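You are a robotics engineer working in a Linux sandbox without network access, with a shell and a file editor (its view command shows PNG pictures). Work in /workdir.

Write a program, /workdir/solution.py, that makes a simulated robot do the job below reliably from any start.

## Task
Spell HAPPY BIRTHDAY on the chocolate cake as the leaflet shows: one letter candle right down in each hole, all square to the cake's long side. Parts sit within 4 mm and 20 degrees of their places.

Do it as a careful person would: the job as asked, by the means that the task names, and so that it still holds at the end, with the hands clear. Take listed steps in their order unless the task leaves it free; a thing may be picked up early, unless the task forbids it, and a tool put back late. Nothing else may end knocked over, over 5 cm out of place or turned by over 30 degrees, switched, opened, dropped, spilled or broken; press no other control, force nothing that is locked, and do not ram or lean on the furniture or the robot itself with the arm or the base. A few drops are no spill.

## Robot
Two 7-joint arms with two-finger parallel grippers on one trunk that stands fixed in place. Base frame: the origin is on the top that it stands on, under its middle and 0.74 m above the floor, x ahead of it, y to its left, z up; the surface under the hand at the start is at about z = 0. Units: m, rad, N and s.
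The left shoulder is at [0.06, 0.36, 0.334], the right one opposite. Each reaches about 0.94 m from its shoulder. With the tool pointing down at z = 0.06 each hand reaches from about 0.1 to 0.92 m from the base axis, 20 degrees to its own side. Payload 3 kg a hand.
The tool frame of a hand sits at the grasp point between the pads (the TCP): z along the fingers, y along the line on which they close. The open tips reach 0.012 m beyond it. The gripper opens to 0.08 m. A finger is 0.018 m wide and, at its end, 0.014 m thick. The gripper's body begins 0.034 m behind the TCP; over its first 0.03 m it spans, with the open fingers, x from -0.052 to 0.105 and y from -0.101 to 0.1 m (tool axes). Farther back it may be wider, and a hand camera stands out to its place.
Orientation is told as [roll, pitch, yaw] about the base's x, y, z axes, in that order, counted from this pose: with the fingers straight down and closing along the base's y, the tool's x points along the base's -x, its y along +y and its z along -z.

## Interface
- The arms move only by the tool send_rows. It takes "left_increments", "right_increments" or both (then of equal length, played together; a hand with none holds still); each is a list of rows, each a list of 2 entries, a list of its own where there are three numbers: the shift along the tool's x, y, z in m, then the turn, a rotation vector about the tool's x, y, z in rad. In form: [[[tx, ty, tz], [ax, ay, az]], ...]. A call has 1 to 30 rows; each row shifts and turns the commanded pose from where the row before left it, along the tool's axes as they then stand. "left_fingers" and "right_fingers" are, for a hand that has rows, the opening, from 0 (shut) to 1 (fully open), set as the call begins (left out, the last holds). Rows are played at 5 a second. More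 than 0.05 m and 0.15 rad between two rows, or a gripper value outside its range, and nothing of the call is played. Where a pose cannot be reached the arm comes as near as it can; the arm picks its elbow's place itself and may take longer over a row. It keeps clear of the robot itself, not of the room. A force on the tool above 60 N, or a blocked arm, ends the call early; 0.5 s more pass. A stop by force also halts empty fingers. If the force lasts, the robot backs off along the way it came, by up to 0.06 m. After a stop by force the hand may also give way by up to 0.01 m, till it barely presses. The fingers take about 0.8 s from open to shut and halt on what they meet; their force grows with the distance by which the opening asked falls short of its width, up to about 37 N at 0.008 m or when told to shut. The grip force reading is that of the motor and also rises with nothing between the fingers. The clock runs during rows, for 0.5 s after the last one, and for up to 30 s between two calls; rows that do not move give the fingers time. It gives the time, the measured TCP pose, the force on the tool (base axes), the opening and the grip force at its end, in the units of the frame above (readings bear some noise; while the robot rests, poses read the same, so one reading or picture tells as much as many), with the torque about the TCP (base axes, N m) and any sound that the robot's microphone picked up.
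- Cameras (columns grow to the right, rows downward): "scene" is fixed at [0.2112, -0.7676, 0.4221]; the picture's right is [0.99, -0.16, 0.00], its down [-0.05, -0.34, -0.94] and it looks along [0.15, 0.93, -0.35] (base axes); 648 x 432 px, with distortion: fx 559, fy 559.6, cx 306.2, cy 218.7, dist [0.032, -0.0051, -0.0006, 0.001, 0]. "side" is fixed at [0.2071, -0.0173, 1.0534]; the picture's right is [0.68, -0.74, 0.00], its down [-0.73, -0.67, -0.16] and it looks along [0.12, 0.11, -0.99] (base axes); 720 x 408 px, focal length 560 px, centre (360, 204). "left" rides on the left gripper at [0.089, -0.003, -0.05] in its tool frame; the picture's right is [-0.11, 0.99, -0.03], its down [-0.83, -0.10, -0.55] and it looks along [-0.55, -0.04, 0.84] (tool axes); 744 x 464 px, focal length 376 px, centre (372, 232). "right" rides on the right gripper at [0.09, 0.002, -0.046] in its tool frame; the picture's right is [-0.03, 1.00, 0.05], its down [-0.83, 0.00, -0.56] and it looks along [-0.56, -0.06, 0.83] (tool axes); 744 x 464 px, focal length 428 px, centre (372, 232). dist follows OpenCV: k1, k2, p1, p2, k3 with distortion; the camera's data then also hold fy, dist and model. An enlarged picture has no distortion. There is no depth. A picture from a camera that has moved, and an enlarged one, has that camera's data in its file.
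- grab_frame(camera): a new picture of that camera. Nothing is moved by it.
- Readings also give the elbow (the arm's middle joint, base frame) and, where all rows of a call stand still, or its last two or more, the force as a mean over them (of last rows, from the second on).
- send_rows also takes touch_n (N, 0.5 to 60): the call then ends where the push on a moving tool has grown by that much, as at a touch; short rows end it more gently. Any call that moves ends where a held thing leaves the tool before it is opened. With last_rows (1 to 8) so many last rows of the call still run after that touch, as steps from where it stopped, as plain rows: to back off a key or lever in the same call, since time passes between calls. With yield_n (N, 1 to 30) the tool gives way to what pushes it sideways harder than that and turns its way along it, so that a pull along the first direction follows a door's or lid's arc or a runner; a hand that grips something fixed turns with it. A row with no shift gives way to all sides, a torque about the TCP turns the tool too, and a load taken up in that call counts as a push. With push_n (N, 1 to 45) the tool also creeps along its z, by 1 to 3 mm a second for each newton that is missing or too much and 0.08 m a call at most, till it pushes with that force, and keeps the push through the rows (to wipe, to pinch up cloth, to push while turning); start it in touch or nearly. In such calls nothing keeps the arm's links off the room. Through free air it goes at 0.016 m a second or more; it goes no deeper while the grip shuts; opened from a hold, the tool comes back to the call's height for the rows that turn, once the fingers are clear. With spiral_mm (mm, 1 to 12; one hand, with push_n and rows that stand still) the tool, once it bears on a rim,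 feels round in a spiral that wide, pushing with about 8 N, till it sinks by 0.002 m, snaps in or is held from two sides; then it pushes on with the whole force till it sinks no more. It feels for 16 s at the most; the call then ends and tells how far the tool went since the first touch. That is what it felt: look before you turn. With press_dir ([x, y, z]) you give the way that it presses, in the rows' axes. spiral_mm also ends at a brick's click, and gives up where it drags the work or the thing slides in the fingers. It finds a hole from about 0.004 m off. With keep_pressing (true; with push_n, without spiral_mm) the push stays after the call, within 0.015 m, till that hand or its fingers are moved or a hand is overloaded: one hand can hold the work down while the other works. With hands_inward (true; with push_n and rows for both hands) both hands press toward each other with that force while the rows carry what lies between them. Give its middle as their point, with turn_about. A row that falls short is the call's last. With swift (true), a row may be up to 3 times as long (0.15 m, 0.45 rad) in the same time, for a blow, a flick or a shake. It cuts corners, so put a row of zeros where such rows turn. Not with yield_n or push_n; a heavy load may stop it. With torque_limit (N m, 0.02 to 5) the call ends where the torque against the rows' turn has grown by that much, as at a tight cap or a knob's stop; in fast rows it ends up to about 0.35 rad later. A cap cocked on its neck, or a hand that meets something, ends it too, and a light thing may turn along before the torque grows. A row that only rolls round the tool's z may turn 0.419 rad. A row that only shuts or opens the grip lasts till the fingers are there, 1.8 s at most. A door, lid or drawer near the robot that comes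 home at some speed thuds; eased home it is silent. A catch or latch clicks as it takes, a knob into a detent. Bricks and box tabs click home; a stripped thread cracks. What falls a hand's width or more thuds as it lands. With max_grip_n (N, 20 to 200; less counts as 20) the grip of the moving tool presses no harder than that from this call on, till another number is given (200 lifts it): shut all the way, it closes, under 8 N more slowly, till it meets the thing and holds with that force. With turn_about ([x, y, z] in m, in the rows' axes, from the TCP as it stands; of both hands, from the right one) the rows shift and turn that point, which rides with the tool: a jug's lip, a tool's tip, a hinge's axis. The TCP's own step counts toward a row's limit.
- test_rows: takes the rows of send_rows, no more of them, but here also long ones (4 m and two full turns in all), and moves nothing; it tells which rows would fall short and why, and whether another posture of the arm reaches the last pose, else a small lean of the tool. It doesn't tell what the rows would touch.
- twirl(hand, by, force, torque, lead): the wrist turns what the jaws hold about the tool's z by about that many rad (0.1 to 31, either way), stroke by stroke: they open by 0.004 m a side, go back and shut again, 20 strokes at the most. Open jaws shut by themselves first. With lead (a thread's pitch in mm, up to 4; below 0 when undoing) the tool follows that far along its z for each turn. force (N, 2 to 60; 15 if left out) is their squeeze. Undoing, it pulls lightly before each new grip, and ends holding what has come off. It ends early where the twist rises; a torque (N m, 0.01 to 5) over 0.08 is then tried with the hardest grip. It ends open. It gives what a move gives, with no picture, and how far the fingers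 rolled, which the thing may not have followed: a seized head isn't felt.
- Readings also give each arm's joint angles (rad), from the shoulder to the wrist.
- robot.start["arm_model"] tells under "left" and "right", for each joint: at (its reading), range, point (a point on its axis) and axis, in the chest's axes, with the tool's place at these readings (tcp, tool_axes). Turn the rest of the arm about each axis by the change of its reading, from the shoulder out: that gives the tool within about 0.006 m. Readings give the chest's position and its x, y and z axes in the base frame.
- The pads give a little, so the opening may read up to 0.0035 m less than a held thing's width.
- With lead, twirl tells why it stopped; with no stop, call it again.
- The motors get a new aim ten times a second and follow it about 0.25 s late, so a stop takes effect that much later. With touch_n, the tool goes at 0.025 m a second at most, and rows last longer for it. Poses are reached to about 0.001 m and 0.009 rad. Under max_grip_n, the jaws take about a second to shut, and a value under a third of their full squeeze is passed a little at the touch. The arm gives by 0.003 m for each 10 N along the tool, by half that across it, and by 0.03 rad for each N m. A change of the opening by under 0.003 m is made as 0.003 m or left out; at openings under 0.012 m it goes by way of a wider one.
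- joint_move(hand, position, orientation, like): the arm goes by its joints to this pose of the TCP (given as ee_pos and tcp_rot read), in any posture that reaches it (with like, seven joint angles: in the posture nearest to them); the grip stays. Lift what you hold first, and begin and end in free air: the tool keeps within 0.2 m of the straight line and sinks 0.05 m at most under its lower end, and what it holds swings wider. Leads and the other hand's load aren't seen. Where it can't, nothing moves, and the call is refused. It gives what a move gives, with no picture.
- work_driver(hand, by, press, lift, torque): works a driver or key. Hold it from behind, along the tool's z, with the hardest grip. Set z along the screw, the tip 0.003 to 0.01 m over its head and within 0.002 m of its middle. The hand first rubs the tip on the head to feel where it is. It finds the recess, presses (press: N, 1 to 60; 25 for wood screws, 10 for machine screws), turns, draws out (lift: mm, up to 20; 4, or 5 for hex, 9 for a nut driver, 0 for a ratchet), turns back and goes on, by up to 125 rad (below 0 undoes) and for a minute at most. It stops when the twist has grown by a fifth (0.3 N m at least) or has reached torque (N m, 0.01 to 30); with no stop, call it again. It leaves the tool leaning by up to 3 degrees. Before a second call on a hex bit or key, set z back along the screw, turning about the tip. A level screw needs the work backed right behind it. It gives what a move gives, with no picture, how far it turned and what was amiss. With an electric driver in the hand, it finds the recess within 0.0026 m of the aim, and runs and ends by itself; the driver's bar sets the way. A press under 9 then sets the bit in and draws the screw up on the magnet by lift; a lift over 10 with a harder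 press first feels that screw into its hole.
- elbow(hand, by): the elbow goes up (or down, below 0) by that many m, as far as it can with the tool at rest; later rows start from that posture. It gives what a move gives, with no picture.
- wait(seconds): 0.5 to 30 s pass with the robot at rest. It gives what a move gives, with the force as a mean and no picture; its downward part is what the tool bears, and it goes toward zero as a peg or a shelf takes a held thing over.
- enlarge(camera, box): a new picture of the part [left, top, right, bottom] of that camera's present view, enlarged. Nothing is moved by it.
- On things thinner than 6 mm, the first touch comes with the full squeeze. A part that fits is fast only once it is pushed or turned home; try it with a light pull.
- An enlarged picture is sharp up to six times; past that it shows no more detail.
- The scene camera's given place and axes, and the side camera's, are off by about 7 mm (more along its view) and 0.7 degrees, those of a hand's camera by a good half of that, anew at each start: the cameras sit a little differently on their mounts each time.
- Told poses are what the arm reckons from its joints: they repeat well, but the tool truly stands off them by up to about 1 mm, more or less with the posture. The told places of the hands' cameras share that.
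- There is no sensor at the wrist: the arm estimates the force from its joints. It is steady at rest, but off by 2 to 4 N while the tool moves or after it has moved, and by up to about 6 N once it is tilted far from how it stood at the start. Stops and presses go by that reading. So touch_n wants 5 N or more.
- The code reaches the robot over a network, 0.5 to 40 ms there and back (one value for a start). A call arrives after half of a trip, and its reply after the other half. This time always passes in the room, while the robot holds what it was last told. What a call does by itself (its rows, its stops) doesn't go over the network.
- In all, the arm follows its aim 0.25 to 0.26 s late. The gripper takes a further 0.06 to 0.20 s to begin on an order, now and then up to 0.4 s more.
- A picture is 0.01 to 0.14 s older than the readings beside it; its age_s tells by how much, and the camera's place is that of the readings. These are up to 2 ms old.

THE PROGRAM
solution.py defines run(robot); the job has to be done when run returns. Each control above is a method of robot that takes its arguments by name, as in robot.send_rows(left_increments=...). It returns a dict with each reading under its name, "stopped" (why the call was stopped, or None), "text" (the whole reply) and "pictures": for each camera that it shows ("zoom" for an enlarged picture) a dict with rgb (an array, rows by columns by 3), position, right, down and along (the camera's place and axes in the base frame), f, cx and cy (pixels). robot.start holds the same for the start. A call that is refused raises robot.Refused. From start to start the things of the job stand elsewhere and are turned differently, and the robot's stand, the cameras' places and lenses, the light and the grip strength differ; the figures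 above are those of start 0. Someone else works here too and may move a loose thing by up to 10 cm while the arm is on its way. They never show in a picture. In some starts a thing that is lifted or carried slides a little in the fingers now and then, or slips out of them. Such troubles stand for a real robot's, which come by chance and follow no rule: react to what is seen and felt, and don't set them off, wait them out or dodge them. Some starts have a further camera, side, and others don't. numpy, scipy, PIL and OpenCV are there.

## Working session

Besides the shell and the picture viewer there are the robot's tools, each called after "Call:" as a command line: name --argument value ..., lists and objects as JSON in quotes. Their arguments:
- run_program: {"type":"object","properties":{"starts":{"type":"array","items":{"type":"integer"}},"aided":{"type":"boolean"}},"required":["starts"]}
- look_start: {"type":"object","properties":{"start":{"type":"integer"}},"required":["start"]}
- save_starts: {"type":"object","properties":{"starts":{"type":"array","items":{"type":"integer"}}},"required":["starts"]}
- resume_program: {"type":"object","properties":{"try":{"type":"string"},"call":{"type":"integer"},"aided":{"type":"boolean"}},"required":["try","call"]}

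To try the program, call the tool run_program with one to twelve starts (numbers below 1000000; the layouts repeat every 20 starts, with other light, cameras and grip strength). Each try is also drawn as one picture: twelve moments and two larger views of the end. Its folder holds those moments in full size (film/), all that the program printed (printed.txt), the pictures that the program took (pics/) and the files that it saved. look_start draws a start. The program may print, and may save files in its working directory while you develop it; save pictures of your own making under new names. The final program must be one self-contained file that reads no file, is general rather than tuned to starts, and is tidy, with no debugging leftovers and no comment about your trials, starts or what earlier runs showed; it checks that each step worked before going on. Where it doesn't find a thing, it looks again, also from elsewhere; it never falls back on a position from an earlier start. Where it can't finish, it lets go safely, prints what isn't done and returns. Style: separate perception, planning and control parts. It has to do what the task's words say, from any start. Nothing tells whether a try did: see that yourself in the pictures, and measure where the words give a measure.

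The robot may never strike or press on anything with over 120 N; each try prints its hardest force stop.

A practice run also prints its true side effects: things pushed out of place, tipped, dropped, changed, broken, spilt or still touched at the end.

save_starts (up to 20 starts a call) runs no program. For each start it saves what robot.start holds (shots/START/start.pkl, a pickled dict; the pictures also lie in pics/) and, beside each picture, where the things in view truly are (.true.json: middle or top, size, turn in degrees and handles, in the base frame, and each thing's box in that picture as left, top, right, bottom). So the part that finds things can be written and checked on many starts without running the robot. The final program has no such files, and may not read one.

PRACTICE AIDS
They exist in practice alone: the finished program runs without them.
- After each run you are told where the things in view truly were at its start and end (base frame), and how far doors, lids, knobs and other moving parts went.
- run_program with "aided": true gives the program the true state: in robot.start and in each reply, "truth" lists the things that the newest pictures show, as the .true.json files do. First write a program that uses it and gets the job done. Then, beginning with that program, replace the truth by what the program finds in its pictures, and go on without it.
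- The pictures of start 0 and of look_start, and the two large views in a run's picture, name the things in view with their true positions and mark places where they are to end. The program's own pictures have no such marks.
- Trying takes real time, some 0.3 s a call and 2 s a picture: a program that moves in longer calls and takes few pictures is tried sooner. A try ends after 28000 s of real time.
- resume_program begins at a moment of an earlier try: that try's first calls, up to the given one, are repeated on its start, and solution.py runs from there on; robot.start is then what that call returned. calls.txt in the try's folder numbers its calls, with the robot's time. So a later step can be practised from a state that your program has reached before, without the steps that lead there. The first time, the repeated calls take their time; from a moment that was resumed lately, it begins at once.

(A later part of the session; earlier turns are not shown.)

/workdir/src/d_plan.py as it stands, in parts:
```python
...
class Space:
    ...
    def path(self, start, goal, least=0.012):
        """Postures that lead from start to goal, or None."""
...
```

Call:
run_program --starts '[4,7,8,9,10,12,16,18]' --aided true

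```text
start 4: the program ran to its end; ended at 121 s after 86 calls; force stops 0; side effects: none; picture: runs/006_start4/film.png
truly, at the start (base frame, m): chocolate sheet cake middle [0.384, -0.062, 0.032], turned 101.0 degrees; letter h candle middle [0.44, -0.345, 0.033], turned -76.0 degrees; letter a candle middle [0.44, 0.266, 0.033], turned -78.0 degrees; letter p candle middle [0.371, -0.368, 0.033], turned -71.0 degrees; letter p candle middle [0.368, 0.254, 0.033], turned -89.0 degrees; letter y candle middle [0.421, 0.383, 0.033], turned -92.0 degrees; letter b candle middle [0.293, 0.24, 0.033], turned -75.0 degrees; letter i candle middle [0.46, -0.399, 0.033], turned -69.0 degrees; letter r candle middle [0.279, -0.338, 0.033], turned -75.0 degrees; letter t candle middle [0.429, 0.326, 0.033], turned -85.0 degrees; letter h candle middle [0.345, 0.369, 0.033], turned -82.0 degrees; letter d candle middle [0.419, -0.286, 0.033], turned -58.0 degrees; letter a candle middle [0.35, -0.312, 0.033], turned -41.0 degrees; letter y candle middle [0.358, 0.311, 0.033], turned -71.0 degrees; birthday greeting leaflet middle [0.626, -0.073, 0.128], turned -88.0 degrees; small candle stand middle [0.371, -0.369, 0.008], turned -70.0 degrees
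truly, at the end (base frame, m): chocolate sheet cake middle [0.384, -0.062, 0.032], turned 101.0 degrees; letter h candle middle [0.44, -0.345, 0.033], turned -76.0 degrees; letter a candle middle [0.44, 0.266, 0.033], turned -78.0 degrees; letter p candle middle [0.371, -0.368, 0.033], turned -71.0 degrees; letter p candle middle [0.368, 0.254, 0.033], turned -89.0 degrees; letter y candle middle [0.421, 0.383, 0.033], turned -92.0 degrees; letter b candle middle [0.293, 0.24, 0.033], turned -75.0 degrees; letter i candle middle [0.46, -0.399, 0.033], turned -69.0 degrees; letter r candle middle [0.279, -0.338, 0.033], turned -75.0 degrees; letter t candle middle [0.429, 0.326, 0.033], turned -85.0 degrees; letter h candle middle [0.345, 0.369, 0.033], turned -82.0 degrees; letter d candle middle [0.419, -0.286, 0.033], turned -58.0 degrees; letter a candle middle [0.35, -0.312, 0.033], turned -41.0 degrees; letter y candle middle [0.358, 0.311, 0.033], turned -71.0 degrees; small candle stand middle [0.371, -0.369, 0.008], turned -70.0 degrees; large candle stand middle [0.357, 0.311, 0.008], turned -80.0 degrees
  go left 2 dt 2.2 dq 0.007 [ 0.6 -1.3 -0.4] [-0.002  0.001  0.003]
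  go right 2 dt 1.2 dq 0.003 [ 0.  -0.3 -0.6] [-0.003 -0.001 -0.002]
  go left 2 dt 2.1 dq 0.003 [1.  0.4 0.1] [-0.002  0.003 -0.003]
  go left 2 dt 1.6 dq 0.013 [ 0.4  0.4 -0.4] [-0.004 -0.001  0.001]
  go left 2 dt 1.3 dq 0.019 [ 0.6 -0.2 -0.5] [-0.005 -0.001 -0.003]
  go left 2 dt 2.8 dq 0.017 [ 0.9 -0.2  0.1] [-0.001 -0.003  0.   ]
  go left 2 dt 1.5 dq 0.144 [ 0.2 -0.3  0.3] [-0.001  0.001  0.005]
  go left 2 dt 1.9 dq 0.015 [ 0.3 -0.1 -0.3] [-0.001  0.001  0.001]
  go left 2 dt 1.6 dq 0.041 [ 0.1 -0.4  0.1] [-0.003  0.001 -0.003]
  go left 2 dt 2.3 dq 0.146 [ 0.2 -0.1 -0.3] [-0.001 -0.002  0.   ]
  go left 2 dt 5.9 dq 0.051 [ 0.1  0.3 -0.1] [ 0.003  0.004 -0.001]
  go left 3 dt 9.7 dq 0.017 [0.6 0.3 0. ] [-0.001 -0.002  0.002]
  go left 2 dt 2.6 dq 0.006 [-0.1 -0.4  0.3] [-0.003  0.001 -0.004]
  go left 2 dt 8.0 dq 0.019 [0.1 0.2 0.1] [0.001 0.003 0.003]
  go left 2 dt 8.0 dq 0.041 [ 0.9  0.4 -0.2] [0.003 0.002 0.003]
  go left 2 dt 7.0 dq 0.044 [ 0.6 -0.2  0.5] [ 0.003 -0.003  0.001]
  go left 2 dt 2.9 dq 0.005 [ 0.7 -0.1 -0.2] [ 0.003 -0.001  0.002]
  go right 2 dt 1.4 dq 0.011 [-0.5  0.2 -0.4] [ 0.    -0.007  0.005]
  go right 2 dt 1.5 dq 0.008 [ 0.5 -0.2  0.2] [0.004 0.003 0.002]
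  go right 2 dt 1.4 dq 0.009 [ 0.  -0.  -0.5] [ 0.006 -0.    -0.001]
  go right 2 dt 1.7 dq 0.049 [ 0.3  0.3 -0.3] [0.003 0.003 0.   ]
  go right 2 dt 1.6 dq 0.006 [-0.2  0.  -0.3] [ 0.    -0.004 -0.002]
  go right 2 dt 1.9 dq 0.008 [ 0.1  0.5 -0.3] [-0.005 -0.    -0.006]
  go right 2 dt 3.1 dq 0.598 [ 0.2  0.2 -0.1] [-0.003  0.003 -0.   ]
  go right 2 dt 2.4 dq 0.038 [-0.   0.3  0.1] [-0.001  0.006 -0.   ]
  go right 2 dt 6.0 dq 0.05 [-0.5 -0.2  0.2] [-0.002 -0.003  0.001]
  go right 2 dt 8.7 dq 0.02 [-0.3  0.5 -0.2] [-0.001  0.002 -0.   ]
  go right 2 dt 1.9 dq 0.033 [0.2 0.1 0.1] [ 0.004  0.002 -0.002]
  go right 2 dt 8.5 dq 0.03 [-0.2 -0.3 -0.1] [-0.    -0.001  0.005]
  go right 2 dt 8.0 dq 0.056 [-0.3  0.1  0.4] [-0.    -0.001 -0.001]
  go right 2 dt 6.0 dq 0.038 [-0.1 -0.2  0.3] [ 0.002  0.002 -0.002]
  go right 2 dt 2.7 dq 0.003 [ 0.1  0.1 -0.3] [-0.002  0.003  0.003]

start 7: the program ran to its end; ended at 119 s after 90 calls; force stops 0; side effects: none; picture: runs/006_start7/film.png
truly, at the start (base frame, m): chocolate sheet cake middle [0.306, 0.039, 0.03], turned -1.0 degrees; letter h candle middle [0.492, -0.313, 0.031], turned -99.0 degrees; letter a candle middle [0.409, 0.362, 0.031], turned -79.0 degrees; letter p candle middle [0.417, -0.306, 0.031], turned -100.0 degrees; letter p candle middle [0.332, 0.35, 0.031], turned -90.0 degrees; letter y candle middle [0.388, 0.482, 0.031], turned -93.0 degrees; letter b candle middle [0.255, 0.337, 0.031], turned -76.0 degrees; letter i candle middle [0.489, -0.375, 0.031], turned -92.0 degrees; letter r candle middle [0.343, -0.239, 0.031], turned -96.0 degrees; letter t candle middle [0.399, 0.423, 0.031], turned -86.0 degrees; letter h candle middle [0.311, 0.47, 0.031], turned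 -83.0 degrees; letter d candle middle [0.497, -0.249, 0.031], turned -82.0 degrees; letter a candle middle [0.421, -0.244, 0.031], turned -85.0 degrees; letter y candle middle [0.322, 0.408, 0.031], turned -72.0 degrees; birthday greeting leaflet middle [0.62, 0.113, 0.125], turned -84.0 degrees; large candle stand middle [0.322, 0.41, 0.006], turned -81.0 degrees
truly, at the end (base frame, m): chocolate sheet cake middle [0.306, 0.039, 0.03], turned -1.0 degrees; letter h candle middle [0.492, -0.313, 0.031], turned -99.0 degrees; letter a candle middle [0.409, 0.362, 0.031], turned -79.0 degrees; letter p candle middle [0.417, -0.306, 0.031], turned -100.0 degrees; letter p candle middle [0.332, 0.35, 0.031], turned -90.0 degrees; letter y candle middle [0.388, 0.482, 0.031], turned -93.0 degrees; letter b candle middle [0.255, 0.337, 0.031], turned -76.0 degrees; letter i candle middle [0.489, -0.375, 0.031], turned -92.0 degrees; letter r candle middle [0.343, -0.239, 0.031], turned -96.0 degrees; letter t candle middle [0.399, 0.423, 0.031], turned -86.0 degrees; letter h candle middle [0.311, 0.47, 0.031], turned -83.0 degrees; letter d candle middle [0.497, -0.249, 0.031], turned -82.0 degrees; letter a candle middle [0.421, -0.244, 0.031], turned -85.0 degrees; letter y candle middle [0.322, 0.408, 0.031], turned -72.0 degrees; small candle stand middle [0.416, -0.307, 0.006], turned -93.0 degrees; birthday greeting leaflet middle [0.62, 0.113, 0.125], turned -84.0 degrees
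  go left 2 dt 1.0 dq 0.007 [-0.3  0.4  0.3] [-0.002  0.001 -0.   ]
  go right 2 dt 1.3 dq 0.005 [-0.4 -0.  -0.3] [ 0.002 -0.001  0.004]
  go left 2 dt 1.5 dq 0.018 [-0.1 -0.6  0.2] [-0.002 -0.001 -0.004]
  go left 2 dt 1.5 dq 0.008 [ 0.   0.3 -0.7] [-0.002  0.004 -0.   ]
  go left 2 dt 1.4 dq 0.008 [-0.7 -0.7 -0.3] [-0.004  0.002 -0.004]
  go left 2 dt 1.3 dq 0.008 [-0.1 -0.2 -0.4] [-0.003  0.001  0.003]
  go left 2 dt 1.5 dq 0.009 [ 0.  -0.8  0.4] [-0.003 -0.     0.004]
  go left 2 dt 2.0 dq 0.016 [ 0.4  0.5 -0.3] [0.002 0.    0.005]
  go left 2 dt 4.5 dq 0.065 [-0.1 -0.1 -0.3] [ 0.001 -0.002  0.002]
  go left 2 dt 3.3 dq 0.037 [ 0.3 -0.1 -0.1] [-0.     0.001  0.001]
  go left 2 dt 5.5 dq 0.003 [-0.2 -0.3 -0.3] [0.001 0.    0.   ]
  go left 2 dt 8.6 dq 0.02 [ 0.4  0.3 -0.1] [-0.003 -0.    -0.001]
  go left 2 dt 3.2 dq 0.003 [-0.1  0.4 -0.3] [-0.     0.001  0.001]
  go left 2 dt 7.3 dq 0.04 [-0.1  0.1 -0.3] [-0.005 -0.001 -0.003]
  go left 2 dt 7.1 dq 0.017 [ 0.4  0.2 -0.4] [0.003 0.    0.004]
  go left 2 dt 6.2 dq 0.026 [ 0.3 -0.3 -0.3] [ 0.002 -0.003 -0.001]
  go left 2 dt 2.6 dq 0.003 [ 0.4  0.5 -0.3] [-0.     0.001 -0.005]
  go right 2 dt 1.5 dq 0.004 [0.  0.3 0.6] [-0.003 -0.004  0.001]
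  go right 2 dt 1.5 dq 0.007 [-0.3  0.2  0. ] [-0.002 -0.    -0.001]
  go right 2 dt 1.4 dq 0.023 [ 0.  -0.2  0. ] [ 0.001 -0.005  0.001]
  go right 2 dt 1.7 dq 0.003 [-0.   0.5 -0.3] [ 0.     0.001 -0.002]
  go right 2 dt 3.1 dq 0.067 [ 0.3 -0.  -0.3] [ 0.004 -0.002 -0.001]
  go right 2 dt 2.0 dq 0.003 [-0.1  0.1 -0.3] [ 0.001 -0.002  0.   ]
  go right 2 dt 1.6 dq 0.006 [0.9 0.1 0.5] [-0.002 -0.001  0.003]
  go right 3 dt 5.6 dq 0.056 [-0.2  0.1  0.3] [-0.    -0.003 -0.005]
  go right 4 dt 10.6 dq 0.018 [-0.1  0.2 -0.1] [-0.003 -0.005 -0.   ]
  go right 2 dt 1.7 dq 0.008 [ 0.2 -0.  -0.1] [-0.004 -0.005  0.   ]
  go right 2 dt 1.5 dq 0.047 [ 0.2 -0.2  0. ] [ 0.002  0.002 -0.001]
  go right 2 dt 7.5 dq 0.007 [-0.  -0.4 -0.5] [-0.003  0.004  0.004]
  go right 2 dt 8.3 dq 0.01 [ 0.3 -0.   0.3] [-0.002  0.001 -0.002]
  go right 2 dt 7.2 dq 0.013 [ 0.3  0.1 -0.2] [0.    0.004 0.004]
  go right 2 dt 1.9 dq 0.007 [-0. -0. -0.] [ 0.     0.002 -0.002]

start 8: the program ran to its end; ended at 102 s after 75 calls; force stops 0; side effects: none; picture: runs/006_start8/film.png
truly, at the start (base frame, m): chocolate sheet cake middle [0.347, -0.054, 0.026], turned -82.0 degrees; letter h candle middle [0.347, -0.375, 0.026], turned -107.0 degrees; letter a candle middle [0.408, 0.219, 0.026], turned -108.0 degrees; letter p candle middle [0.278, -0.36, 0.026], turned -111.0 degrees; letter p candle middle [0.341, 0.243, 0.026], turned -119.0 degrees; letter y candle middle [0.446, 0.325, 0.026], turned -122.0 degrees; letter b candle middle [0.273, 0.268, 0.026], turned -105.0 degrees; letter i candle middle [0.338, -0.43, 0.026], turned -106.0 degrees; letter r candle middle [0.217, -0.29, 0.026], turned -104.0 degrees; letter t candle middle [0.361, 0.295, 0.026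], turned 80.0 degrees; letter h candle middle [0.379, 0.349, 0.026], turned -112.0 degrees; letter d candle middle [0.358, -0.317, 0.026], turned -89.0 degrees; letter a candle middle [0.286, -0.303, 0.026], turned -93.0 degrees; letter y candle middle [0.428, 0.273, 0.026], turned 64.0 degrees; birthday greeting leaflet middle [0.604, -0.021, 0.123], turned -92.0 degrees; large candle stand middle [0.36, 0.296, 0.003], turned -110.0 degrees
truly, at the end (base frame, m): chocolate sheet cake middle [0.347, -0.054, 0.026], turned -82.0 degrees; letter h candle middle [0.347, -0.375, 0.026], turned -107.0 degrees; letter a candle middle [0.408, 0.219, 0.026], turned -108.0 degrees; letter p candle middle [0.278, -0.36, 0.026], turned -111.0 degrees; letter p candle middle [0.341, 0.243, 0.026], turned -119.0 degrees; letter y candle middle [0.446, 0.325, 0.026], turned -122.0 degrees; letter b candle middle [0.273, 0.268, 0.026], turned -105.0 degrees; letter i candle middle [0.338, -0.43, 0.026], turned -106.0 degrees; letter r candle middle [0.217, -0.29, 0.026], turned -104.0 degrees; letter t candle middle [0.361, 0.295, 0.026], turned 80.0 degrees; letter h candle middle [0.379, 0.349, 0.026], turned -112.0 degrees; letter d candle middle [0.358, -0.317, 0.026], turned -89.0 degrees; letter a candle middle [0.286, -0.303, 0.026], turned -93.0 degrees; letter y candle middle [0.428, 0.273, 0.026], turned 64.0 degrees; large candle stand middle [0.36, 0.296, 0.003], turned -110.0 degrees; small candle stand middle [0.277, -0.361, 0.003], turned -101.0 degrees
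  go left 2 dt 1.1 dq 0.004 [-0.4 -0.   0.6] [ 0.002 -0.004 -0.   ]
  go right 2 dt 1.0 dq 0.007 [0.5 0.  0.6] [ 0.002 -0.001 -0.002]
  go left 2 dt 1.5 dq 0.009 [ 0.1 -0.  -0.4] [-0.003 -0.002  0.   ]
  go left 2 dt 1.5 dq 0.008 [ 0.2 -0.3  0. ] [ 0.     0.004 -0.003]
  go left 2 dt 1.4 dq 0.006 [-0.   0.4  0. ] [-0.004 -0.002 -0.002]
  go left 2 dt 1.8 dq 0.006 [-0.5 -0.  -0.4] [-0.002  0.005  0.002]
  go left 2 dt 4.6 dq 0.1 [-0.2  0.2 -0.3] [ 0.001 -0.002  0.003]
  go left 2 dt 3.5 dq 0.019 [ 0.1 -0.2 -0.1] [-0.004 -0.001  0.002]
  go left 2 dt 1.6 dq 0.022 [ 0.6 -0.3  0.5] [-0.001 -0.003  0.   ]
  go left 2 dt 2.9 dq 0.299 [ 0.  -0.  -0.5] [0.002 0.    0.001]
  go left 2 dt 5.6 dq 0.09 [ 0.2 -0.1 -0.2] [-0.002  0.    -0.   ]
  go left 2 dt 8.8 dq 0.008 [ 0.1 -0.2  0.2] [ 0.001 -0.     0.005]
  go left 2 dt 1.8 dq 0.003 [0.6 0.  0.1] [ 0.001  0.    -0.001]
  go left 2 dt 8.2 dq 0.02 [-0.1 -0.4  0.4] [ 0.002  0.003 -0.003]
  go left 2 dt 7.6 dq 0.024 [ 0.7 -0.4  0.4] [-0.003  0.001  0.001]
  go left 2 dt 6.9 dq 0.008 [ 0.3 -0.2 -0.2] [-0.001 -0.004  0.001]
  go left 2 dt 2.0 dq 0.004 [0.  0.5 0. ] [-0.     0.002 -0.   ]
  go right 2 dt 1.3 dq 0.011 [0.1 0.1 0.1] [ 0.001 -0.006 -0.002]
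  go right 2 dt 1.6 dq 0.008 [-0.1  0.3 -0.3] [ 0.004  0.001 -0.005]
  go right 2 dt 1.5 dq 0.006 [-0.2  0.6  0. ] [0.003 0.001 0.004]
  go right 2 dt 1.5 dq 0.003 [ 0.1 -0.1  0. ] [-0.001 -0.003  0.   ]
  go right 2 dt 1.6 dq 0.027 [-0.2 -0.3  0.1] [ 0.002 -0.004 -0.003]
  go right 2 dt 1.8 dq 0.014 [0.2 0.3 0.2] [-0.002 -0.003 -0.   ]
  go right 2 dt 3.2 dq 0.026 [-0.4  0.1 -0.1] [-0.002  0.     0.001]
  go right 2 dt 2.3 dq 0.007 [-0.2  0.3  0. ] [-0.    -0.    -0.002]
  go right 2 dt 6.0 dq 0.029 [ 0.3 -0.2  0.3] [-0.003 -0.002  0.003]
  go right 2 dt 8.8 dq 0.027 [0.4 0.1 0.3] [ 0.    -0.002 -0.001]
  go right 2 dt 2.9 dq 0.032 [-0.   0.4  0. ] [-0.003 -0.     0.   ]
unreach right [ 0.27 -0.32  0.22]
unreach right [ 0.32 -0.35  0.22]
unreach right [ 0.25 -0.35  0.23]
  go right 2 dt 5.2 dq 0.009 [-0.4 -0.4  0.1] [-0.002  0.001  0.006]

start 9: the program ran to its end; ended at 108 s after 79 calls; force stops 0; side effects: none; picture: runs/006_start9/film.png
truly, at the start (base frame, m): chocolate sheet cake middle [0.32, -0.093, 0.036], turned -93.0 degrees; letter h candle middle [0.327, -0.444, 0.037], turned -102.0 degrees; letter a candle middle [0.397, 0.122, 0.037], turned -95.0 degrees; letter p candle middle [0.249, -0.433, 0.037], turned -106.0 degrees; letter p candle middle [0.321, 0.132, 0.037], turned -106.0 degrees; letter y candle middle [0.415, 0.244, 0.037], turned -109.0 degrees; letter b candle middle [0.243, 0.141, 0.037], turned -109.0 degrees; letter i candle middle [0.319, -0.504, 0.037], turned -95.0 degrees; letter r candle middle [0.176, -0.363, 0.037], turned -99.0 degrees; letter t candle middle [0.405, 0.185, 0.037], turned -102.0 degrees; letter h candle middle [0.336, 0.254, 0.037], turned -99.0 degrees; letter d candle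 middle [0.332, -0.379, 0.037], turned -84.0 degrees; letter a candle middle [0.253, -0.371, 0.037], turned -88.0 degrees; letter y candle middle [0.329, 0.191, 0.037], turned -88.0 degrees; small candle stand middle [0.248, -0.435, 0.012], turned -96.0 degrees; birthday greeting leaflet middle [0.555, -0.182, 0.131], turned -100.0 degrees
truly, at the end (base frame, m): chocolate sheet cake middle [0.32, -0.093, 0.036], turned -93.0 degrees; letter h candle middle [0.327, -0.444, 0.037], turned -102.0 degrees; letter a candle middle [0.397, 0.122, 0.037], turned -95.0 degrees; letter p candle middle [0.249, -0.433, 0.037], turned -106.0 degrees; letter p candle middle [0.321, 0.132, 0.037], turned -106.0 degrees; letter y candle middle [0.415, 0.244, 0.037], turned -109.0 degrees; letter b candle middle [0.243, 0.141, 0.037], turned -109.0 degrees; letter i candle middle [0.319, -0.504, 0.037], turned -95.0 degrees; letter r candle middle [0.176, -0.363, 0.037], turned -99.0 degrees; letter t candle middle [0.405, 0.185, 0.037], turned -102.0 degrees; letter h candle middle [0.336, 0.254, 0.037], turned -99.0 degrees; letter d candle middle [0.332, -0.379, 0.037], turned -84.0 degrees; letter a candle middle [0.253, -0.371, 0.037], turned -88.0 degrees; letter y candle middle [0.329, 0.191, 0.037], turned -88.0 degrees; birthday greeting leaflet middle [0.555, -0.182, 0.131], turned -100.0 degrees; large candle stand middle [0.328, 0.193, 0.012], turned -97.0 degrees
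  go left 2 dt 1.7 dq 0.003 [-0.7  0.1 -0. ] [0.002 0.    0.002]
  go right 2 dt 1.4 dq 0.007 [ 0.3  0.4 -0.4] [-0.002 -0.     0.002]
  go left 2 dt 1.4 dq 0.015 [-0.2 -0.1  0.1] [ 0.001 -0.002  0.003]
  go left 2 dt 1.5 dq 0.009 [ 0.1 -0.3 -0.3] [-0.    -0.001  0.002]
  go left 2 dt 1.4 dq 0.005 [0.1 0.1 0.1] [-0.003 -0.001  0.002]
  go left 2 dt 2.7 dq 0.028 [ 0.2 -0.1 -0.6] [-0.001  0.005 -0.002]
  go left 2 dt 5.1 dq 0.072 [-0.5  0.1 -0.2] [ 0.001 -0.004 -0.001]
  go left 2 dt 2.2 dq 0.047 [ 0.   0.  -0.1] [ 0.005 -0.001  0.002]
  go left 3 dt 6.4 dq 0.008 [-0.1 -0.4 -0.4] [ 0.004 -0.    -0.002]
  go left 2 dt 3.1 dq 0.024 [ 0.5  0.5 -0.1] [0.    0.002 0.003]
  go left 2 dt 5.9 dq 0.056 [ 0.  -0.3 -0. ] [-0.002 -0.002  0.   ]
  go left 2 dt 9.2 dq 0.013 [-0.2 -0.1 -0.1] [-0.003 -0.001  0.002]
  go left 2 dt 1.6 dq 0.027 [0.2 0.4 0.2] [-0.005 -0.002 -0.004]
  go left 3 dt 9.4 dq 0.027 [ 0.4  0.4 -0. ] [-0.003 -0.002 -0.002]
  go left 2 dt 8.0 dq 0.029 [-0.1 -0.1 -0.2] [-0.001 -0.002  0.005]
  go left 2 dt 7.0 dq 0.028 [-0.   0.4  0.3] [-0.002  0.002 -0.001]
  go left 2 dt 2.9 dq 0.005 [-0.2  0.3  0.1] [-0.    -0.002  0.   ]
  go right 2 dt 1.5 dq 0.01 [-0.1  0.6 -0.2] [ 0.004 -0.002  0.001]
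  go right 2 dt 1.5 dq 0.02 [-0.1 -0.4  0.1] [ 0.002  0.007 -0.003]
  go right 2 dt 1.4 dq 0.027 [-0.2  0.5  0. ] [ 0.006  0.001 -0.002]
  go right 2 dt 1.2 dq 0.008 [ 0.1 -0.   0.1] [-0.004  0.001 -0.   ]
  go right 2 dt 1.5 dq 0.033 [-0.1  0.2  0.2] [ 0.001  0.004 -0.003]
  go right 2 dt 1.8 dq 0.002 [-0.3 -0.   0. ] [ 0.     0.    -0.001]
  go right 2 dt 1.6 dq 0.043 [-0.3  0.3  0. ] [-0.001  0.001 -0.005]
  go right 2 dt 2.2 dq 0.009 [ 0.4  0.1 -0. ] [-0.004 -0.003  0.001]
  go right 2 dt 5.5 dq 0.006 [ 0.2 -0.  -0. ] [ 0.003 -0.001  0.004]
  go right 2 dt 8.5 dq 0.033 [ 0.2  0.1 -0.4] [ 0.005 -0.     0.001]
  go right 2 dt 3.0 dq 0.009 [ 0.2  0.5 -0.8] [0.003 0.002 0.004]
unreach right [ 0.26 -0.38  0.22]
unreach right [ 0.3  -0.44  0.22]
unreach right [ 0.22 -0.4   0.22]
  go right 2 dt 5.5 dq 0.012 [-0.4 -0.3 -0.4] [-0.003  0.003  0.001]

start 10: the program ran to its end; ended at 99 s after 75 calls; force stops 0; side effects: none; picture: runs/006_start10/film.png
truly, at the start (base frame, m): chocolate sheet cake middle [0.289, -0.072, 0.031], turned 159.0 degrees; letter h candle middle [0.45, -0.327, 0.032], turned -98.0 degrees; letter a candle middle [0.35, 0.21, 0.032], turned -120.0 degrees; letter p candle middle [0.374, -0.323, 0.032], turned -102.0 degrees; letter p candle middle [0.276, 0.225, 0.032], turned -110.0 degrees; letter y candle middle [0.373, 0.327, 0.032], turned -113.0 degrees; letter b candle middle [0.201, 0.239, 0.032], turned -96.0 degrees; letter i candle middle [0.447, -0.386, 0.032], turned -96.0 degrees; letter r candle middle [0.299, -0.26, 0.032], turned -95.0 degrees; letter t candle middle [0.361, 0.27, 0.032], turned -106.0 degrees; letter h candle middle [0.299, 0.341, 0.032], turned -103.0 degrees; letter d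 candle middle [0.45, -0.264, 0.032], turned -80.0 degrees; letter a candle middle [0.374, -0.262, 0.032], turned -84.0 degrees; letter y candle middle [0.288, 0.282, 0.032], turned -92.0 degrees; birthday greeting leaflet middle [0.585, -0.073, 0.127], turned -85.0 degrees; small candle stand middle [0.373, -0.324, 0.007], turned -92.0 degrees
truly, at the end (base frame, m): chocolate sheet cake middle [0.289, -0.072, 0.031], turned 159.0 degrees; letter h candle middle [0.45, -0.327, 0.032], turned -98.0 degrees; letter a candle middle [0.35, 0.21, 0.032], turned -120.0 degrees; letter p candle middle [0.374, -0.323, 0.032], turned -102.0 degrees; letter p candle middle [0.276, 0.225, 0.032], turned -110.0 degrees; letter y candle middle [0.373, 0.327, 0.032], turned -113.0 degrees; letter b candle middle [0.201, 0.239, 0.032], turned -96.0 degrees; letter i candle middle [0.447, -0.386, 0.032], turned -96.0 degrees; letter r candle middle [0.299, -0.26, 0.032], turned -95.0 degrees; letter t candle middle [0.361, 0.27, 0.032], turned -106.0 degrees; letter h candle middle [0.299, 0.341, 0.032], turned -103.0 degrees; letter d candle middle [0.45, -0.264, 0.032], turned -80.0 degrees; letter a candle middle [0.374, -0.262, 0.032], turned -84.0 degrees; letter y candle middle [0.288, 0.282, 0.032], turned -92.0 degrees; small candle stand middle [0.373, -0.324, 0.007], turned -92.0 degrees; birthday greeting leaflet middle [0.585, -0.073, 0.127], turned -85.0 degrees
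  go left 2 dt 1.3 dq 0.007 [ 0.   0.7 -0.3] [-0.002 -0.002  0.   ]
  go right 2 dt 1.0 dq 0.017 [-0.1  0.4  0.4] [-0.003 -0.001 -0.   ]
  go left 2 dt 1.5 dq 0.006 [-0.6  0.2  0.4] [ 0.    -0.007 -0.002]
  go left 2 dt 1.5 dq 0.02 [ 0.  -0.1 -0.3] [0.    0.005 0.   ]
  go left 2 dt 1.5 dq 0.026 [-0.3 -0.4  0. ] [-0.004  0.    -0.   ]
  go left 2 dt 1.8 dq 0.09 [-0.1 -0.2  0.3] [ 0.001 -0.003  0.004]
  go left 2 dt 3.6 dq 0.011 [-0.2 -0.2  0.4] [ 0.001 -0.     0.004]
  go left 2 dt 2.1 dq 0.013 [ 0.5  0.1 -0.5] [0.005 0.002 0.   ]
  go left 2 dt 3.1 dq 0.007 [ 0.3  0.1 -0.4] [ 0.003 -0.    -0.002]
  go left 2 dt 2.8 dq 0.018 [-0.   0.2  0.1] [-0.001  0.001  0.001]
  go left 2 dt 4.9 dq 0.043 [-0.3 -0.1  0.1] [ 0.001 -0.    -0.001]
  go left 2 dt 3.1 dq 0.032 [ 0.5 -0.2  0.5] [-0.001 -0.002 -0.002]
  go left 2 dt 2.1 dq 0.024 [-0.2 -0.2 -0.5] [ 0.    -0.001 -0.001]
unreach left [0.28 0.23 0.21]
unreach left [0.34 0.27 0.21]
unreach left [0.25 0.26 0.22]
  go left 2 dt 5.2 dq 0.005 [ 0.2  0.1 -0. ] [ 0.004 -0.002 -0.003]
  go right 2 dt 1.4 dq 0.017 [ 0.1  0.5 -0.5] [-0.001 -0.006 -0.   ]
  go right 2 dt 1.6 dq 0.016 [ 0.1  0.4 -0.1] [ 0.006 -0.001  0.003]
  go right 2 dt 1.6 dq 0.011 [0.1 0.1 0.3] [0.002 0.    0.002]
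  go right 2 dt 1.3 dq 0.03 [ 0.  -0.1 -0. ] [-0.001 -0.001 -0.003]
  go right 2 dt 3.1 dq 0.065 [ 0.2  0.6 -0.3] [-0.002 -0.    -0.005]
  go right 2 dt 2.1 dq 0.06 [-0.2  0.5  0.1] [-0.005 -0.    -0.004]
  go right 2 dt 1.4 dq 0.013 [ 0.1  0.3 -0.2] [-0.     0.001 -0.004]
  go right 2 dt 3.6 dq 0.003 [ 0.2 -0.1 -0.2] [-0.003 -0.     0.001]
  go right 2 dt 6.2 dq 0.05 [-0.3 -0.1  0.3] [-0.002 -0.002 -0.   ]
  go right 2 dt 9.0 dq 0.021 [0.3 0.2 0.1] [-0.002 -0.002  0.001]
  go right 2 dt 3.1 dq 0.004 [ 0.5 -0.5 -0.3] [ 0.003 -0.002  0.003]
  go right 2 dt 8.6 dq 0.037 [-0.2 -0.1  0.1] [-0.     0.001  0.001]
  go right 2 dt 8.8 dq 0.042 [ 0.1  0.1 -0.1] [ 0.001 -0.004 -0.   ]
  go right 2 dt 6.3 dq 0.048 [ 0.4 -0.2  0.2] [-0.001 -0.002  0.001]
  go right 2 dt 2.8 dq 0.003 [ 0.4  0.3 -0.1] [ 0.003  0.003 -0.005]

start 12: the program ran to its end; ended at 67 s after 62 calls; force stops 0; side effects: none; picture: runs/006_start12/film.png
truly, at the start (base frame, m): chocolate sheet cake middle [0.285, 0.028, 0.028], turned -95.0 degrees; letter h candle middle [0.393, -0.323, 0.029], turned -95.0 degrees; letter a candle middle [0.346, 0.27, 0.029], turned -79.0 degrees; letter p candle middle [0.316, -0.322, 0.029], turned -99.0 degrees; letter p candle middle [0.272, 0.259, 0.029], turned -90.0 degrees; letter y candle middle [0.33, 0.389, 0.029], turned -93.0 degrees; letter b candle middle [0.195, 0.247, 0.029], turned -76.0 degrees; letter i candle middle [0.394, -0.385, 0.029], turned -88.0 degrees; letter r candle middle [0.238, -0.262, 0.029], turned -90.0 degrees; letter t candle middle [0.339, 0.329, 0.029], turned -86.0 degrees; letter h candle middle [0.254, 0.378, 0.029], turned -83.0 degrees; letter d candle middle [0.39, -0.26, 0.029], turned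 -77.0 degrees; letter a candle middle [0.313, -0.261, 0.029], turned -81.0 degrees; letter y candle middle [0.264, 0.317, 0.029], turned -72.0 degrees; birthday greeting leaflet middle [0.563, -0.018, 0.124], turned -84.0 degrees; small candle stand middle [0.315, -0.323, 0.004], turned -89.0 degrees
truly, at the end (base frame, m): chocolate sheet cake middle [0.285, 0.028, 0.028], turned -95.0 degrees; letter h candle middle [0.393, -0.323, 0.029], turned -95.0 degrees; letter a candle middle [0.346, 0.27, 0.029], turned -79.0 degrees; letter p candle middle [0.316, -0.322, 0.029], turned -99.0 degrees; letter p candle middle [0.272, 0.259, 0.029], turned -90.0 degrees; letter y candle middle [0.33, 0.389, 0.029], turned -93.0 degrees; letter b candle middle [0.195, 0.247, 0.029], turned -76.0 degrees; letter i candle middle [0.394, -0.385, 0.029], turned -88.0 degrees; letter r candle middle [0.238, -0.262, 0.029], turned -90.0 degrees; letter t candle middle [0.339, 0.329, 0.029], turned -86.0 degrees; letter h candle middle [0.254, 0.378, 0.029], turned -83.0 degrees; letter d candle middle [0.39, -0.26, 0.029], turned -77.0 degrees; letter a candle middle [0.313, -0.261, 0.029], turned -81.0 degrees; letter y candle middle [0.264, 0.317, 0.029], turned -72.0 degrees; small candle stand middle [0.315, -0.323, 0.004], turned -89.0 degrees
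  go left 2 dt 1.1 dq 0.005 [0.3 0.5 0.3] [-0.    -0.003  0.004]
  go right 2 dt 1.9 dq 0.007 [ 0.2  0.7 -0.1] [ 0.    -0.001 -0.003]
  go left 2 dt 1.3 dq 0.011 [-0.2  0.1 -0. ] [-0.001 -0.005 -0.004]
  go left 2 dt 1.5 dq 0.014 [-0.5 -0.2 -0.1] [-0.001  0.003  0.001]
  go left 2 dt 1.5 dq 0.005 [-0.7 -0.6 -0.1] [ 0.003  0.003 -0.001]
  go left 2 dt 1.4 dq 0.027 [-0.1 -0.5 -0.8] [-0.002 -0.     0.001]
  go left 2 dt 1.3 dq 0.039 [-0.1 -0.   0.4] [-0.004 -0.002  0.006]
  go left 2 dt 2.0 dq 0.011 [-0.2 -0.4 -0.6] [-0.001  0.001 -0.001]
  go left 2 dt 3.4 dq 0.076 [-0.5 -0.  -0.2] [-0.002  0.004 -0.001]
  go left 2 dt 3.1 dq 0.038 [-0.1 -0.  -0.3] [-0.     0.003 -0.   ]
unreach left [0.27 0.01 0.22]
  go left 2 dt 3.9 dq 0.036 [-0.1 -0.  -0. ] [-0.001  0.004 -0.   ]
  go left 2 dt 1.6 dq 0.025 [ 0.4  0.2 -0. ] [-0.001 -0.001 -0.002]
unreach left [0.26 0.27 0.23]
unreach left [0.31 0.32 0.23]
unreach left [0.24 0.3  0.23]
  go left 2 dt 5.8 dq 0.007 [-0.6  0.6  0.3] [-0.    -0.003  0.   ]
  go right 2 dt 2.1 dq 0.013 [ 0.1  0.3 -0.5] [-0.003 -0.001  0.003]
  go right 2 dt 1.5 dq 0.014 [ 0.3 -0.4  0. ] [ 0.    -0.003 -0.002]
  go right 2 dt 1.4 dq 0.021 [ 0.1 -0.2  0.1] [ 0.002 -0.003 -0.001]
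  go right 2 dt 1.6 dq 0.081 [ 0.6 -0.  -0.4] [ 0.005 -0.001 -0.003]
  go right 2 dt 2.9 dq 0.068 [-0.5  0.  -0.5] [-0.002 -0.001 -0.001]
  go right 2 dt 2.1 dq 0.071 [ 0.4 -0.6 -0.3] [ 0.    -0.001 -0.002]
  go right 3 dt 7.7 dq 0.028 [ 0.   0.3 -0.1] [ 0.001 -0.001  0.002]
  go right 2 dt 1.8 dq 0.014 [ 0.3 -0.3  0.2] [ 0.003  0.003 -0.004]
unreach right [0.27 0.05 0.21]
  go right 2 dt 4.4 dq 0.036 [ 0.5 -0.4 -0.1] [ 0.002  0.001 -0.001]
  go right 2 dt 1.8 dq 0.063 [ 0.2 -0.  -0.1] [ 0.002 -0.001 -0.   ]
unreach right [ 0.32 -0.28  0.22]
SETBACK the right arm refused a move: it found no way there; nothing moved [[-0.86  0.4   1.85  2.56 -0.75  0.64 -2.38]
 [-2.02  1.31  2.    2.93 -1.18  1.35 -2.23]] [-1.429  0.887  1.909  2.744 -0.99   1.016 -2.288]
unreach right [ 0.3  -0.3   0.22]
  go right 3 dt 6.2 dq 0.005 [ 0.4 -0.   0.2] [ 0.    -0.003  0.004]

start 16: the program ran to its end; ended at 122 s after 84 calls; force stops 0; side effects: none; picture: runs/006_start16/film.png
truly, at the start (base frame, m): chocolate sheet cake middle [0.369, -0.053, 0.029], turned -110.0 degrees; letter h candle middle [0.439, -0.373, 0.03], turned -88.0 degrees; letter a candle middle [0.435, 0.205, 0.03], turned -90.0 degrees; letter p candle middle [0.368, -0.38, 0.03], turned -92.0 degrees; letter p candle middle [0.364, 0.208, 0.03], turned -101.0 degrees; letter y candle middle [0.442, 0.32, 0.03], turned -104.0 degrees; letter b candle middle [0.29, 0.21, 0.03], turned -84.0 degrees; letter i candle middle [0.447, -0.429, 0.03], turned -81.0 degrees; letter r candle middle [0.287, -0.333, 0.03], turned -85.0 degrees; letter t candle middle [0.437, 0.264, 0.03], turned -97.0 degrees; letter h candle middle [0.366, 0.322, 0.03], turned -94.0 degrees; letter d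 candle middle [0.431, -0.313, 0.03], turned -70.0 degrees; letter a candle middle [0.36, -0.323, 0.03], turned -60.0 degrees; letter y candle middle [0.367, 0.264, 0.03], turned -83.0 degrees; birthday greeting leaflet middle [0.621, -0.1, 0.126], turned -92.0 degrees; small candle stand middle [0.368, -0.382, 0.006], turned -82.0 degrees
truly, at the end (base frame, m): chocolate sheet cake middle [0.369, -0.053, 0.029], turned -110.0 degrees; letter h candle middle [0.439, -0.373, 0.03], turned -88.0 degrees; letter a candle middle [0.435, 0.205, 0.03], turned -90.0 degrees; letter p candle middle [0.368, -0.38, 0.03], turned -92.0 degrees; letter p candle middle [0.364, 0.208, 0.03], turned -101.0 degrees; letter y candle middle [0.442, 0.32, 0.03], turned -104.0 degrees; letter b candle middle [0.29, 0.21, 0.03], turned -84.0 degrees; letter i candle middle [0.447, -0.429, 0.03], turned -81.0 degrees; letter r candle middle [0.287, -0.333, 0.03], turned -85.0 degrees; letter t candle middle [0.437, 0.264, 0.03], turned -97.0 degrees; letter h candle middle [0.366, 0.322, 0.03], turned -94.0 degrees; letter d candle middle [0.431, -0.313, 0.03], turned -70.0 degrees; letter a candle middle [0.36, -0.323, 0.03], turned -60.0 degrees; letter y candle middle [0.367, 0.264, 0.03], turned -83.0 degrees; small candle stand middle [0.368, -0.382, 0.006], turned -82.0 degrees; large candle stand middle [0.365, 0.265, 0.006], turned -92.0 degrees
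  go left 2 dt 1.3 dq 0.007 [-0.3  0.4  0.2] [ 0.002 -0.003  0.002]
  go right 2 dt 1.8 dq 0.002 [ 0.2  0.7 -0.1] [ 0.002 -0.001 -0.003]
  go left 2 dt 1.5 dq 0.015 [-0.4  0.   0.1] [-0.001 -0.003 -0.004]
  go left 2 dt 1.5 dq 0.017 [-0.5 -0.5 -0.1] [-0.002 -0.001  0.003]
  go left 2 dt 1.5 dq 0.021 [-0.2 -0.2  0. ] [-0.006 -0.002 -0.001]
  go left 2 dt 2.7 dq 0.008 [ 0.4 -0.4 -0.2] [-0.003  0.001  0.003]
  go left 2 dt 1.5 dq 0.108 [-0.1  0.3 -0.8] [0.002 0.    0.005]
  go left 2 dt 1.9 dq 0.141 [ 0.3 -0.1  0.2] [ 0.002 -0.002  0.001]
  go left 2 dt 1.7 dq 0.017 [-0.4 -0.5  0.2] [-0.004  0.     0.001]
  go left 2 dt 2.2 dq 0.134 [-0.   0.6  0.4] [-0.001 -0.001  0.001]
  go left 2 dt 5.8 dq 0.047 [-0.2  0.1 -0.5] [ 0.001  0.    -0.003]
  go left 2 dt 9.0 dq 0.025 [0.5 0.3 0.5] [-0.002  0.002  0.002]
  go left 2 dt 1.7 dq 0.012 [ 0.5  0.  -0. ] [-0.001  0.002 -0.   ]
  go left 2 dt 8.4 dq 0.003 [-0.2  0.2 -0.2] [0.003 0.002 0.001]
  go left 2 dt 8.3 dq 0.026 [0.3 0.1 0.1] [-0.002 -0.     0.001]
  go left 2 dt 7.1 dq 0.032 [0.4 0.4 0.2] [ 0.001 -0.    -0.003]
  go left 2 dt 2.9 dq 0.003 [0.9 0.3 0. ] [ 0.004 -0.    -0.003]
  go right 2 dt 2.2 dq 0.002 [ 0.  -0.1 -0.1] [-0.001  0.002  0.001]
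  go right 2 dt 1.6 dq 0.007 [-0.1 -0.1 -0.8] [ 0.001  0.004 -0.001]
  go right 2 dt 1.4 dq 0.024 [0.4 0.2 0.2] [ 0.004 -0.002  0.001]
  go right 2 dt 1.6 dq 0.004 [ 0.8  0.2 -0.1] [ 0.003 -0.    -0.003]
  go right 2 dt 1.6 dq 0.005 [ 0.7 -0.2  0. ] [ 0.001 -0.002  0.003]
  go right 2 dt 1.9 dq 0.046 [ 0.7  0.2 -0.2] [-0.004 -0.002 -0.001]
  go right 2 dt 1.6 dq 0.118 [ 0.4  0.3 -0.2] [ 0.003 -0.     0.002]
  go right 2 dt 2.4 dq 0.003 [ 0.6 -0.1 -0.5] [ 0.     0.001 -0.002]
  go right 2 dt 5.9 dq 0.136 [ 0.1 -0.1 -0.4] [-0.003  0.001  0.001]
  go right 2 dt 4.7 dq 0.021 [ 0.3 -0.   0. ] [ 0.004 -0.001 -0.001]
  go right 2 dt 9.2 dq 0.039 [ 0.   0.  -0.2] [ 0.005 -0.001 -0.004]
  go right 2 dt 8.1 dq 0.043 [ 0.5 -0.3 -0.6] [-0.005 -0.003  0.003]
  go right 2 dt 8.1 dq 0.026 [ 0.7  0.1 -0.5] [-0.001 -0.001 -0.003]
  go right 2 dt 6.3 dq 0.053 [ 0.3 -0.3 -0.3] [-0.001 -0.001 -0.002]
  go right 2 dt 2.7 dq 0.002 [0.5 0.1 0.1] [-0.     0.001  0.   ]

start 18: the program ran to its end; ended at 117 s after 81 calls; force stops 0; side effects: none; picture: runs/006_start18/film.png
truly, at the start (base frame, m): chocolate sheet cake middle [0.36, 0.051, 0.033], turned -74.0 degrees; letter h candle middle [0.453, -0.307, 0.034], turned -77.0 degrees; letter a candle middle [0.374, 0.282, 0.034], turned -105.0 degrees; letter p candle middle [0.388, -0.327, 0.034], turned -81.0 degrees; letter p candle middle [0.307, 0.297, 0.034], turned -111.0 degrees; letter y candle middle [0.398, 0.389, 0.034], turned -114.0 degrees; letter b candle middle [0.239, 0.311, 0.034], turned -97.0 degrees; letter i candle middle [0.471, -0.357, 0.034], turned -70.0 degrees; letter r candle middle [0.305, -0.297, 0.034], turned -74.0 degrees; letter t candle middle [0.385, 0.337, 0.034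], turned -107.0 degrees; letter h candle middle [0.328, 0.403, 0.034], turned -104.0 degrees; letter d candle middle [0.435, -0.252, 0.034], turned -59.0 degrees; letter a candle middle [0.371, -0.275, 0.034], turned -63.0 degrees; letter y candle middle [0.319, 0.348, 0.034], turned -93.0 degrees; birthday greeting leaflet middle [0.609, 0.014, 0.132], turned -84.0 degrees; small candle stand middle [0.388, -0.328, 0.012], turned -71.0 degrees
truly, at the end (base frame, m): chocolate sheet cake middle [0.36, 0.051, 0.033], turned -74.0 degrees; letter h candle middle [0.453, -0.307, 0.034], turned -77.0 degrees; letter a candle middle [0.374, 0.282, 0.034], turned -105.0 degrees; letter p candle middle [0.388, -0.327, 0.034], turned -81.0 degrees; letter p candle middle [0.307, 0.297, 0.034], turned -111.0 degrees; letter y candle middle [0.398, 0.389, 0.034], turned -114.0 degrees; letter b candle middle [0.239, 0.311, 0.034], turned -97.0 degrees; letter i candle middle [0.471, -0.357, 0.034], turned -70.0 degrees; letter r candle middle [0.305, -0.297, 0.034], turned -74.0 degrees; letter t candle middle [0.385, 0.337, 0.034], turned -107.0 degrees; letter h candle middle [0.328, 0.403, 0.034], turned -104.0 degrees; letter d candle middle [0.435, -0.252, 0.034], turned -59.0 degrees; letter a candle middle [0.371, -0.275, 0.034], turned -63.0 degrees; letter y candle middle [0.319, 0.348, 0.034], turned -93.0 degrees; small candle stand middle [0.388, -0.328, 0.012], turned -71.0 degrees; large candle stand middle [0.318, 0.35, 0.012], turned -102.0 degrees
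  go left 2 dt 1.2 dq 0.012 [-0.2 -0.4  0.1] [ 0.004 -0.003 -0.   ]
  go right 2 dt 2.1 dq 0.007 [-0.2  0.6  0.4] [ 0.     0.002 -0.003]
  go left 2 dt 1.4 dq 0.017 [-0.1 -0.1 -0. ] [-0.003 -0.004  0.002]
  go left 2 dt 1.6 dq 0.02 [-0.1  0.3 -0.2] [-0.002 -0.001 -0.001]
  go left 2 dt 1.4 dq 0.006 [-0.3 -0.1 -0.3] [-0.003  0.001  0.   ]
  go left 2 dt 1.5 dq 0.025 [ 0.4 -0.2 -0.4] [0.002 0.003 0.004]
  go left 2 dt 1.4 dq 0.022 [-0.1 -0.3 -0. ] [-0.001 -0.002  0.007]
  go left 2 dt 2.0 dq 0.005 [ 0.  -0.1  0.2] [-0.003  0.001 -0.   ]
  go left 2 dt 2.9 dq 0.151 [-0.2  0.  -0.1] [ 0.002 -0.004  0.001]
  go left 2 dt 2.4 dq 0.009 [-0.3 -0.6  0.3] [0.    0.004 0.002]
  go left 2 dt 5.8 dq 0.081 [-0.1  0.7 -0.2] [-0.002 -0.005  0.003]
  go left 2 dt 8.7 dq 0.012 [-0.   0.1  0.4] [-0.002 -0.001  0.003]
  go left 2 dt 2.9 dq 0.017 [-0.3  0.4 -0.3] [-0.003 -0.    -0.001]
  go left 2 dt 7.9 dq 0.032 [-0.1 -0.   0. ] [ 0.003  0.001 -0.004]
  go left 2 dt 7.5 dq 0.013 [ 0.5  0.1 -0.5] [-0.     0.005  0.003]
unreach left [0.3  0.33 0.23]
  go left 2 dt 5.1 dq 0.005 [ 0.2 -0.3 -0.3] [ 0.     0.002 -0.   ]
  go right 2 dt 2.2 dq 0.013 [ 0.2 -0.1  0.2] [-0.002 -0.004  0.001]
  go right 2 dt 1.5 dq 0.013 [ 0.   0.2 -0. ] [0.    0.003 0.004]
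  go right 2 dt 1.4 dq 0.018 [ 0.7  0.4 -0. ] [ 0.003  0.001 -0.   ]
  go right 2 dt 2.6 dq 0.047 [ 0.6 -0.1  0.1] [ 0.004 -0.002  0.002]
  go right 2 dt 1.8 dq 0.015 [ 0.2  0.1 -0.2] [ 0.003  0.001 -0.003]
  go right 2 dt 2.1 dq 0.045 [ 0.5  0.2 -0.5] [-0.    -0.002 -0.002]
  go right 2 dt 1.5 dq 0.006 [ 0.2 -0.   0.2] [-0.001  0.005 -0.   ]
  go right 2 dt 2.4 dq 0.056 [-0.1  0.1 -0.4] [ 0.001 -0.001  0.001]
  go right 2 dt 5.9 dq 0.142 [ 0.5 -0.5  0.1] [-0.003  0.002 -0.   ]
  go right 2 dt 9.6 dq 0.014 [ 0.6 -0.4  0.6] [ 0.     0.001 -0.002]
  go right 2 dt 1.8 dq 0.013 [ 0.5 -0.8  0.5] [ 0.003 -0.     0.005]
  go right 2 dt 8.4 dq 0.007 [ 0.3  0.1 -0.2] [-0.    -0.002 -0.   ]
  go right 2 dt 8.4 dq 0.012 [ 0.7 -0.2 -0.6] [ 0.003 -0.002  0.002]
  go right 2 dt 6.2 dq 0.043 [ 0.7 -0.2  0.1] [-0.001  0.001  0.001]
  go right 2 dt 2.8 dq 0.003 [ 0.4  0.1 -0.3] [-0.002 -0.     0.002]
```

```bash
cd /workdir && cat > tmp/ld.py <<'E'
import pickle,glob,cv2,numpy as np,sys,time
sys.path.insert(0,'/workdir/tmp')
from kin0 import things,start
np.set_printoptions(suppress=True,linewidth=170,precision=4)
def load(path):
    L=pickle.load(open(path+'/log.pkl','rb'))
    for e in L: e['pic']['rgb']=cv2.imdecode(e['pic']['rgb'],1)
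    return L
SETS={0:'/workdir/runs/005_start0',**{i:f'/workdir/runs/006_start{i}' for i in(4,7,8,9,10,12,16,18)}}
def mont(ims,cols,sc=1,out='/workdir/tmp/m.png'):
    h,w=ims[0].shape[:2]
    ims=[cv2.resize(i if i.ndim==3 else np.dstack([i]*3),(int(w*sc),int(h*sc)),interpolation=cv2.INTER_AREA) for i in ims]
    while len(ims)%cols: ims.append(ims[0]*0)
    cv2.imwrite(out,np.vstack([np.hstack(ims[r:r+cols]) for r in range(0,len(ims),cols)])[...,::-1])
E
python3 - <<'E'
exec(open('/workdir/tmp/ld.py').read())
ims=[]
for i,h in((4,'left'),(7,'right'),(8,'left'),(9,'right'),(12,'left'),(16,'right'),(18,'left')):
    ims+=[e['pic']['rgb'] for e in load(SETS[i]) if e['tag']=='survey' and e['hand']==h]
ims+=[e['pic']['rgb'] for e in load(SETS[9]) if e['tag']=='leaflet'][::2]
mont(ims,3,0.8)
E
```

```text
(no output)
```

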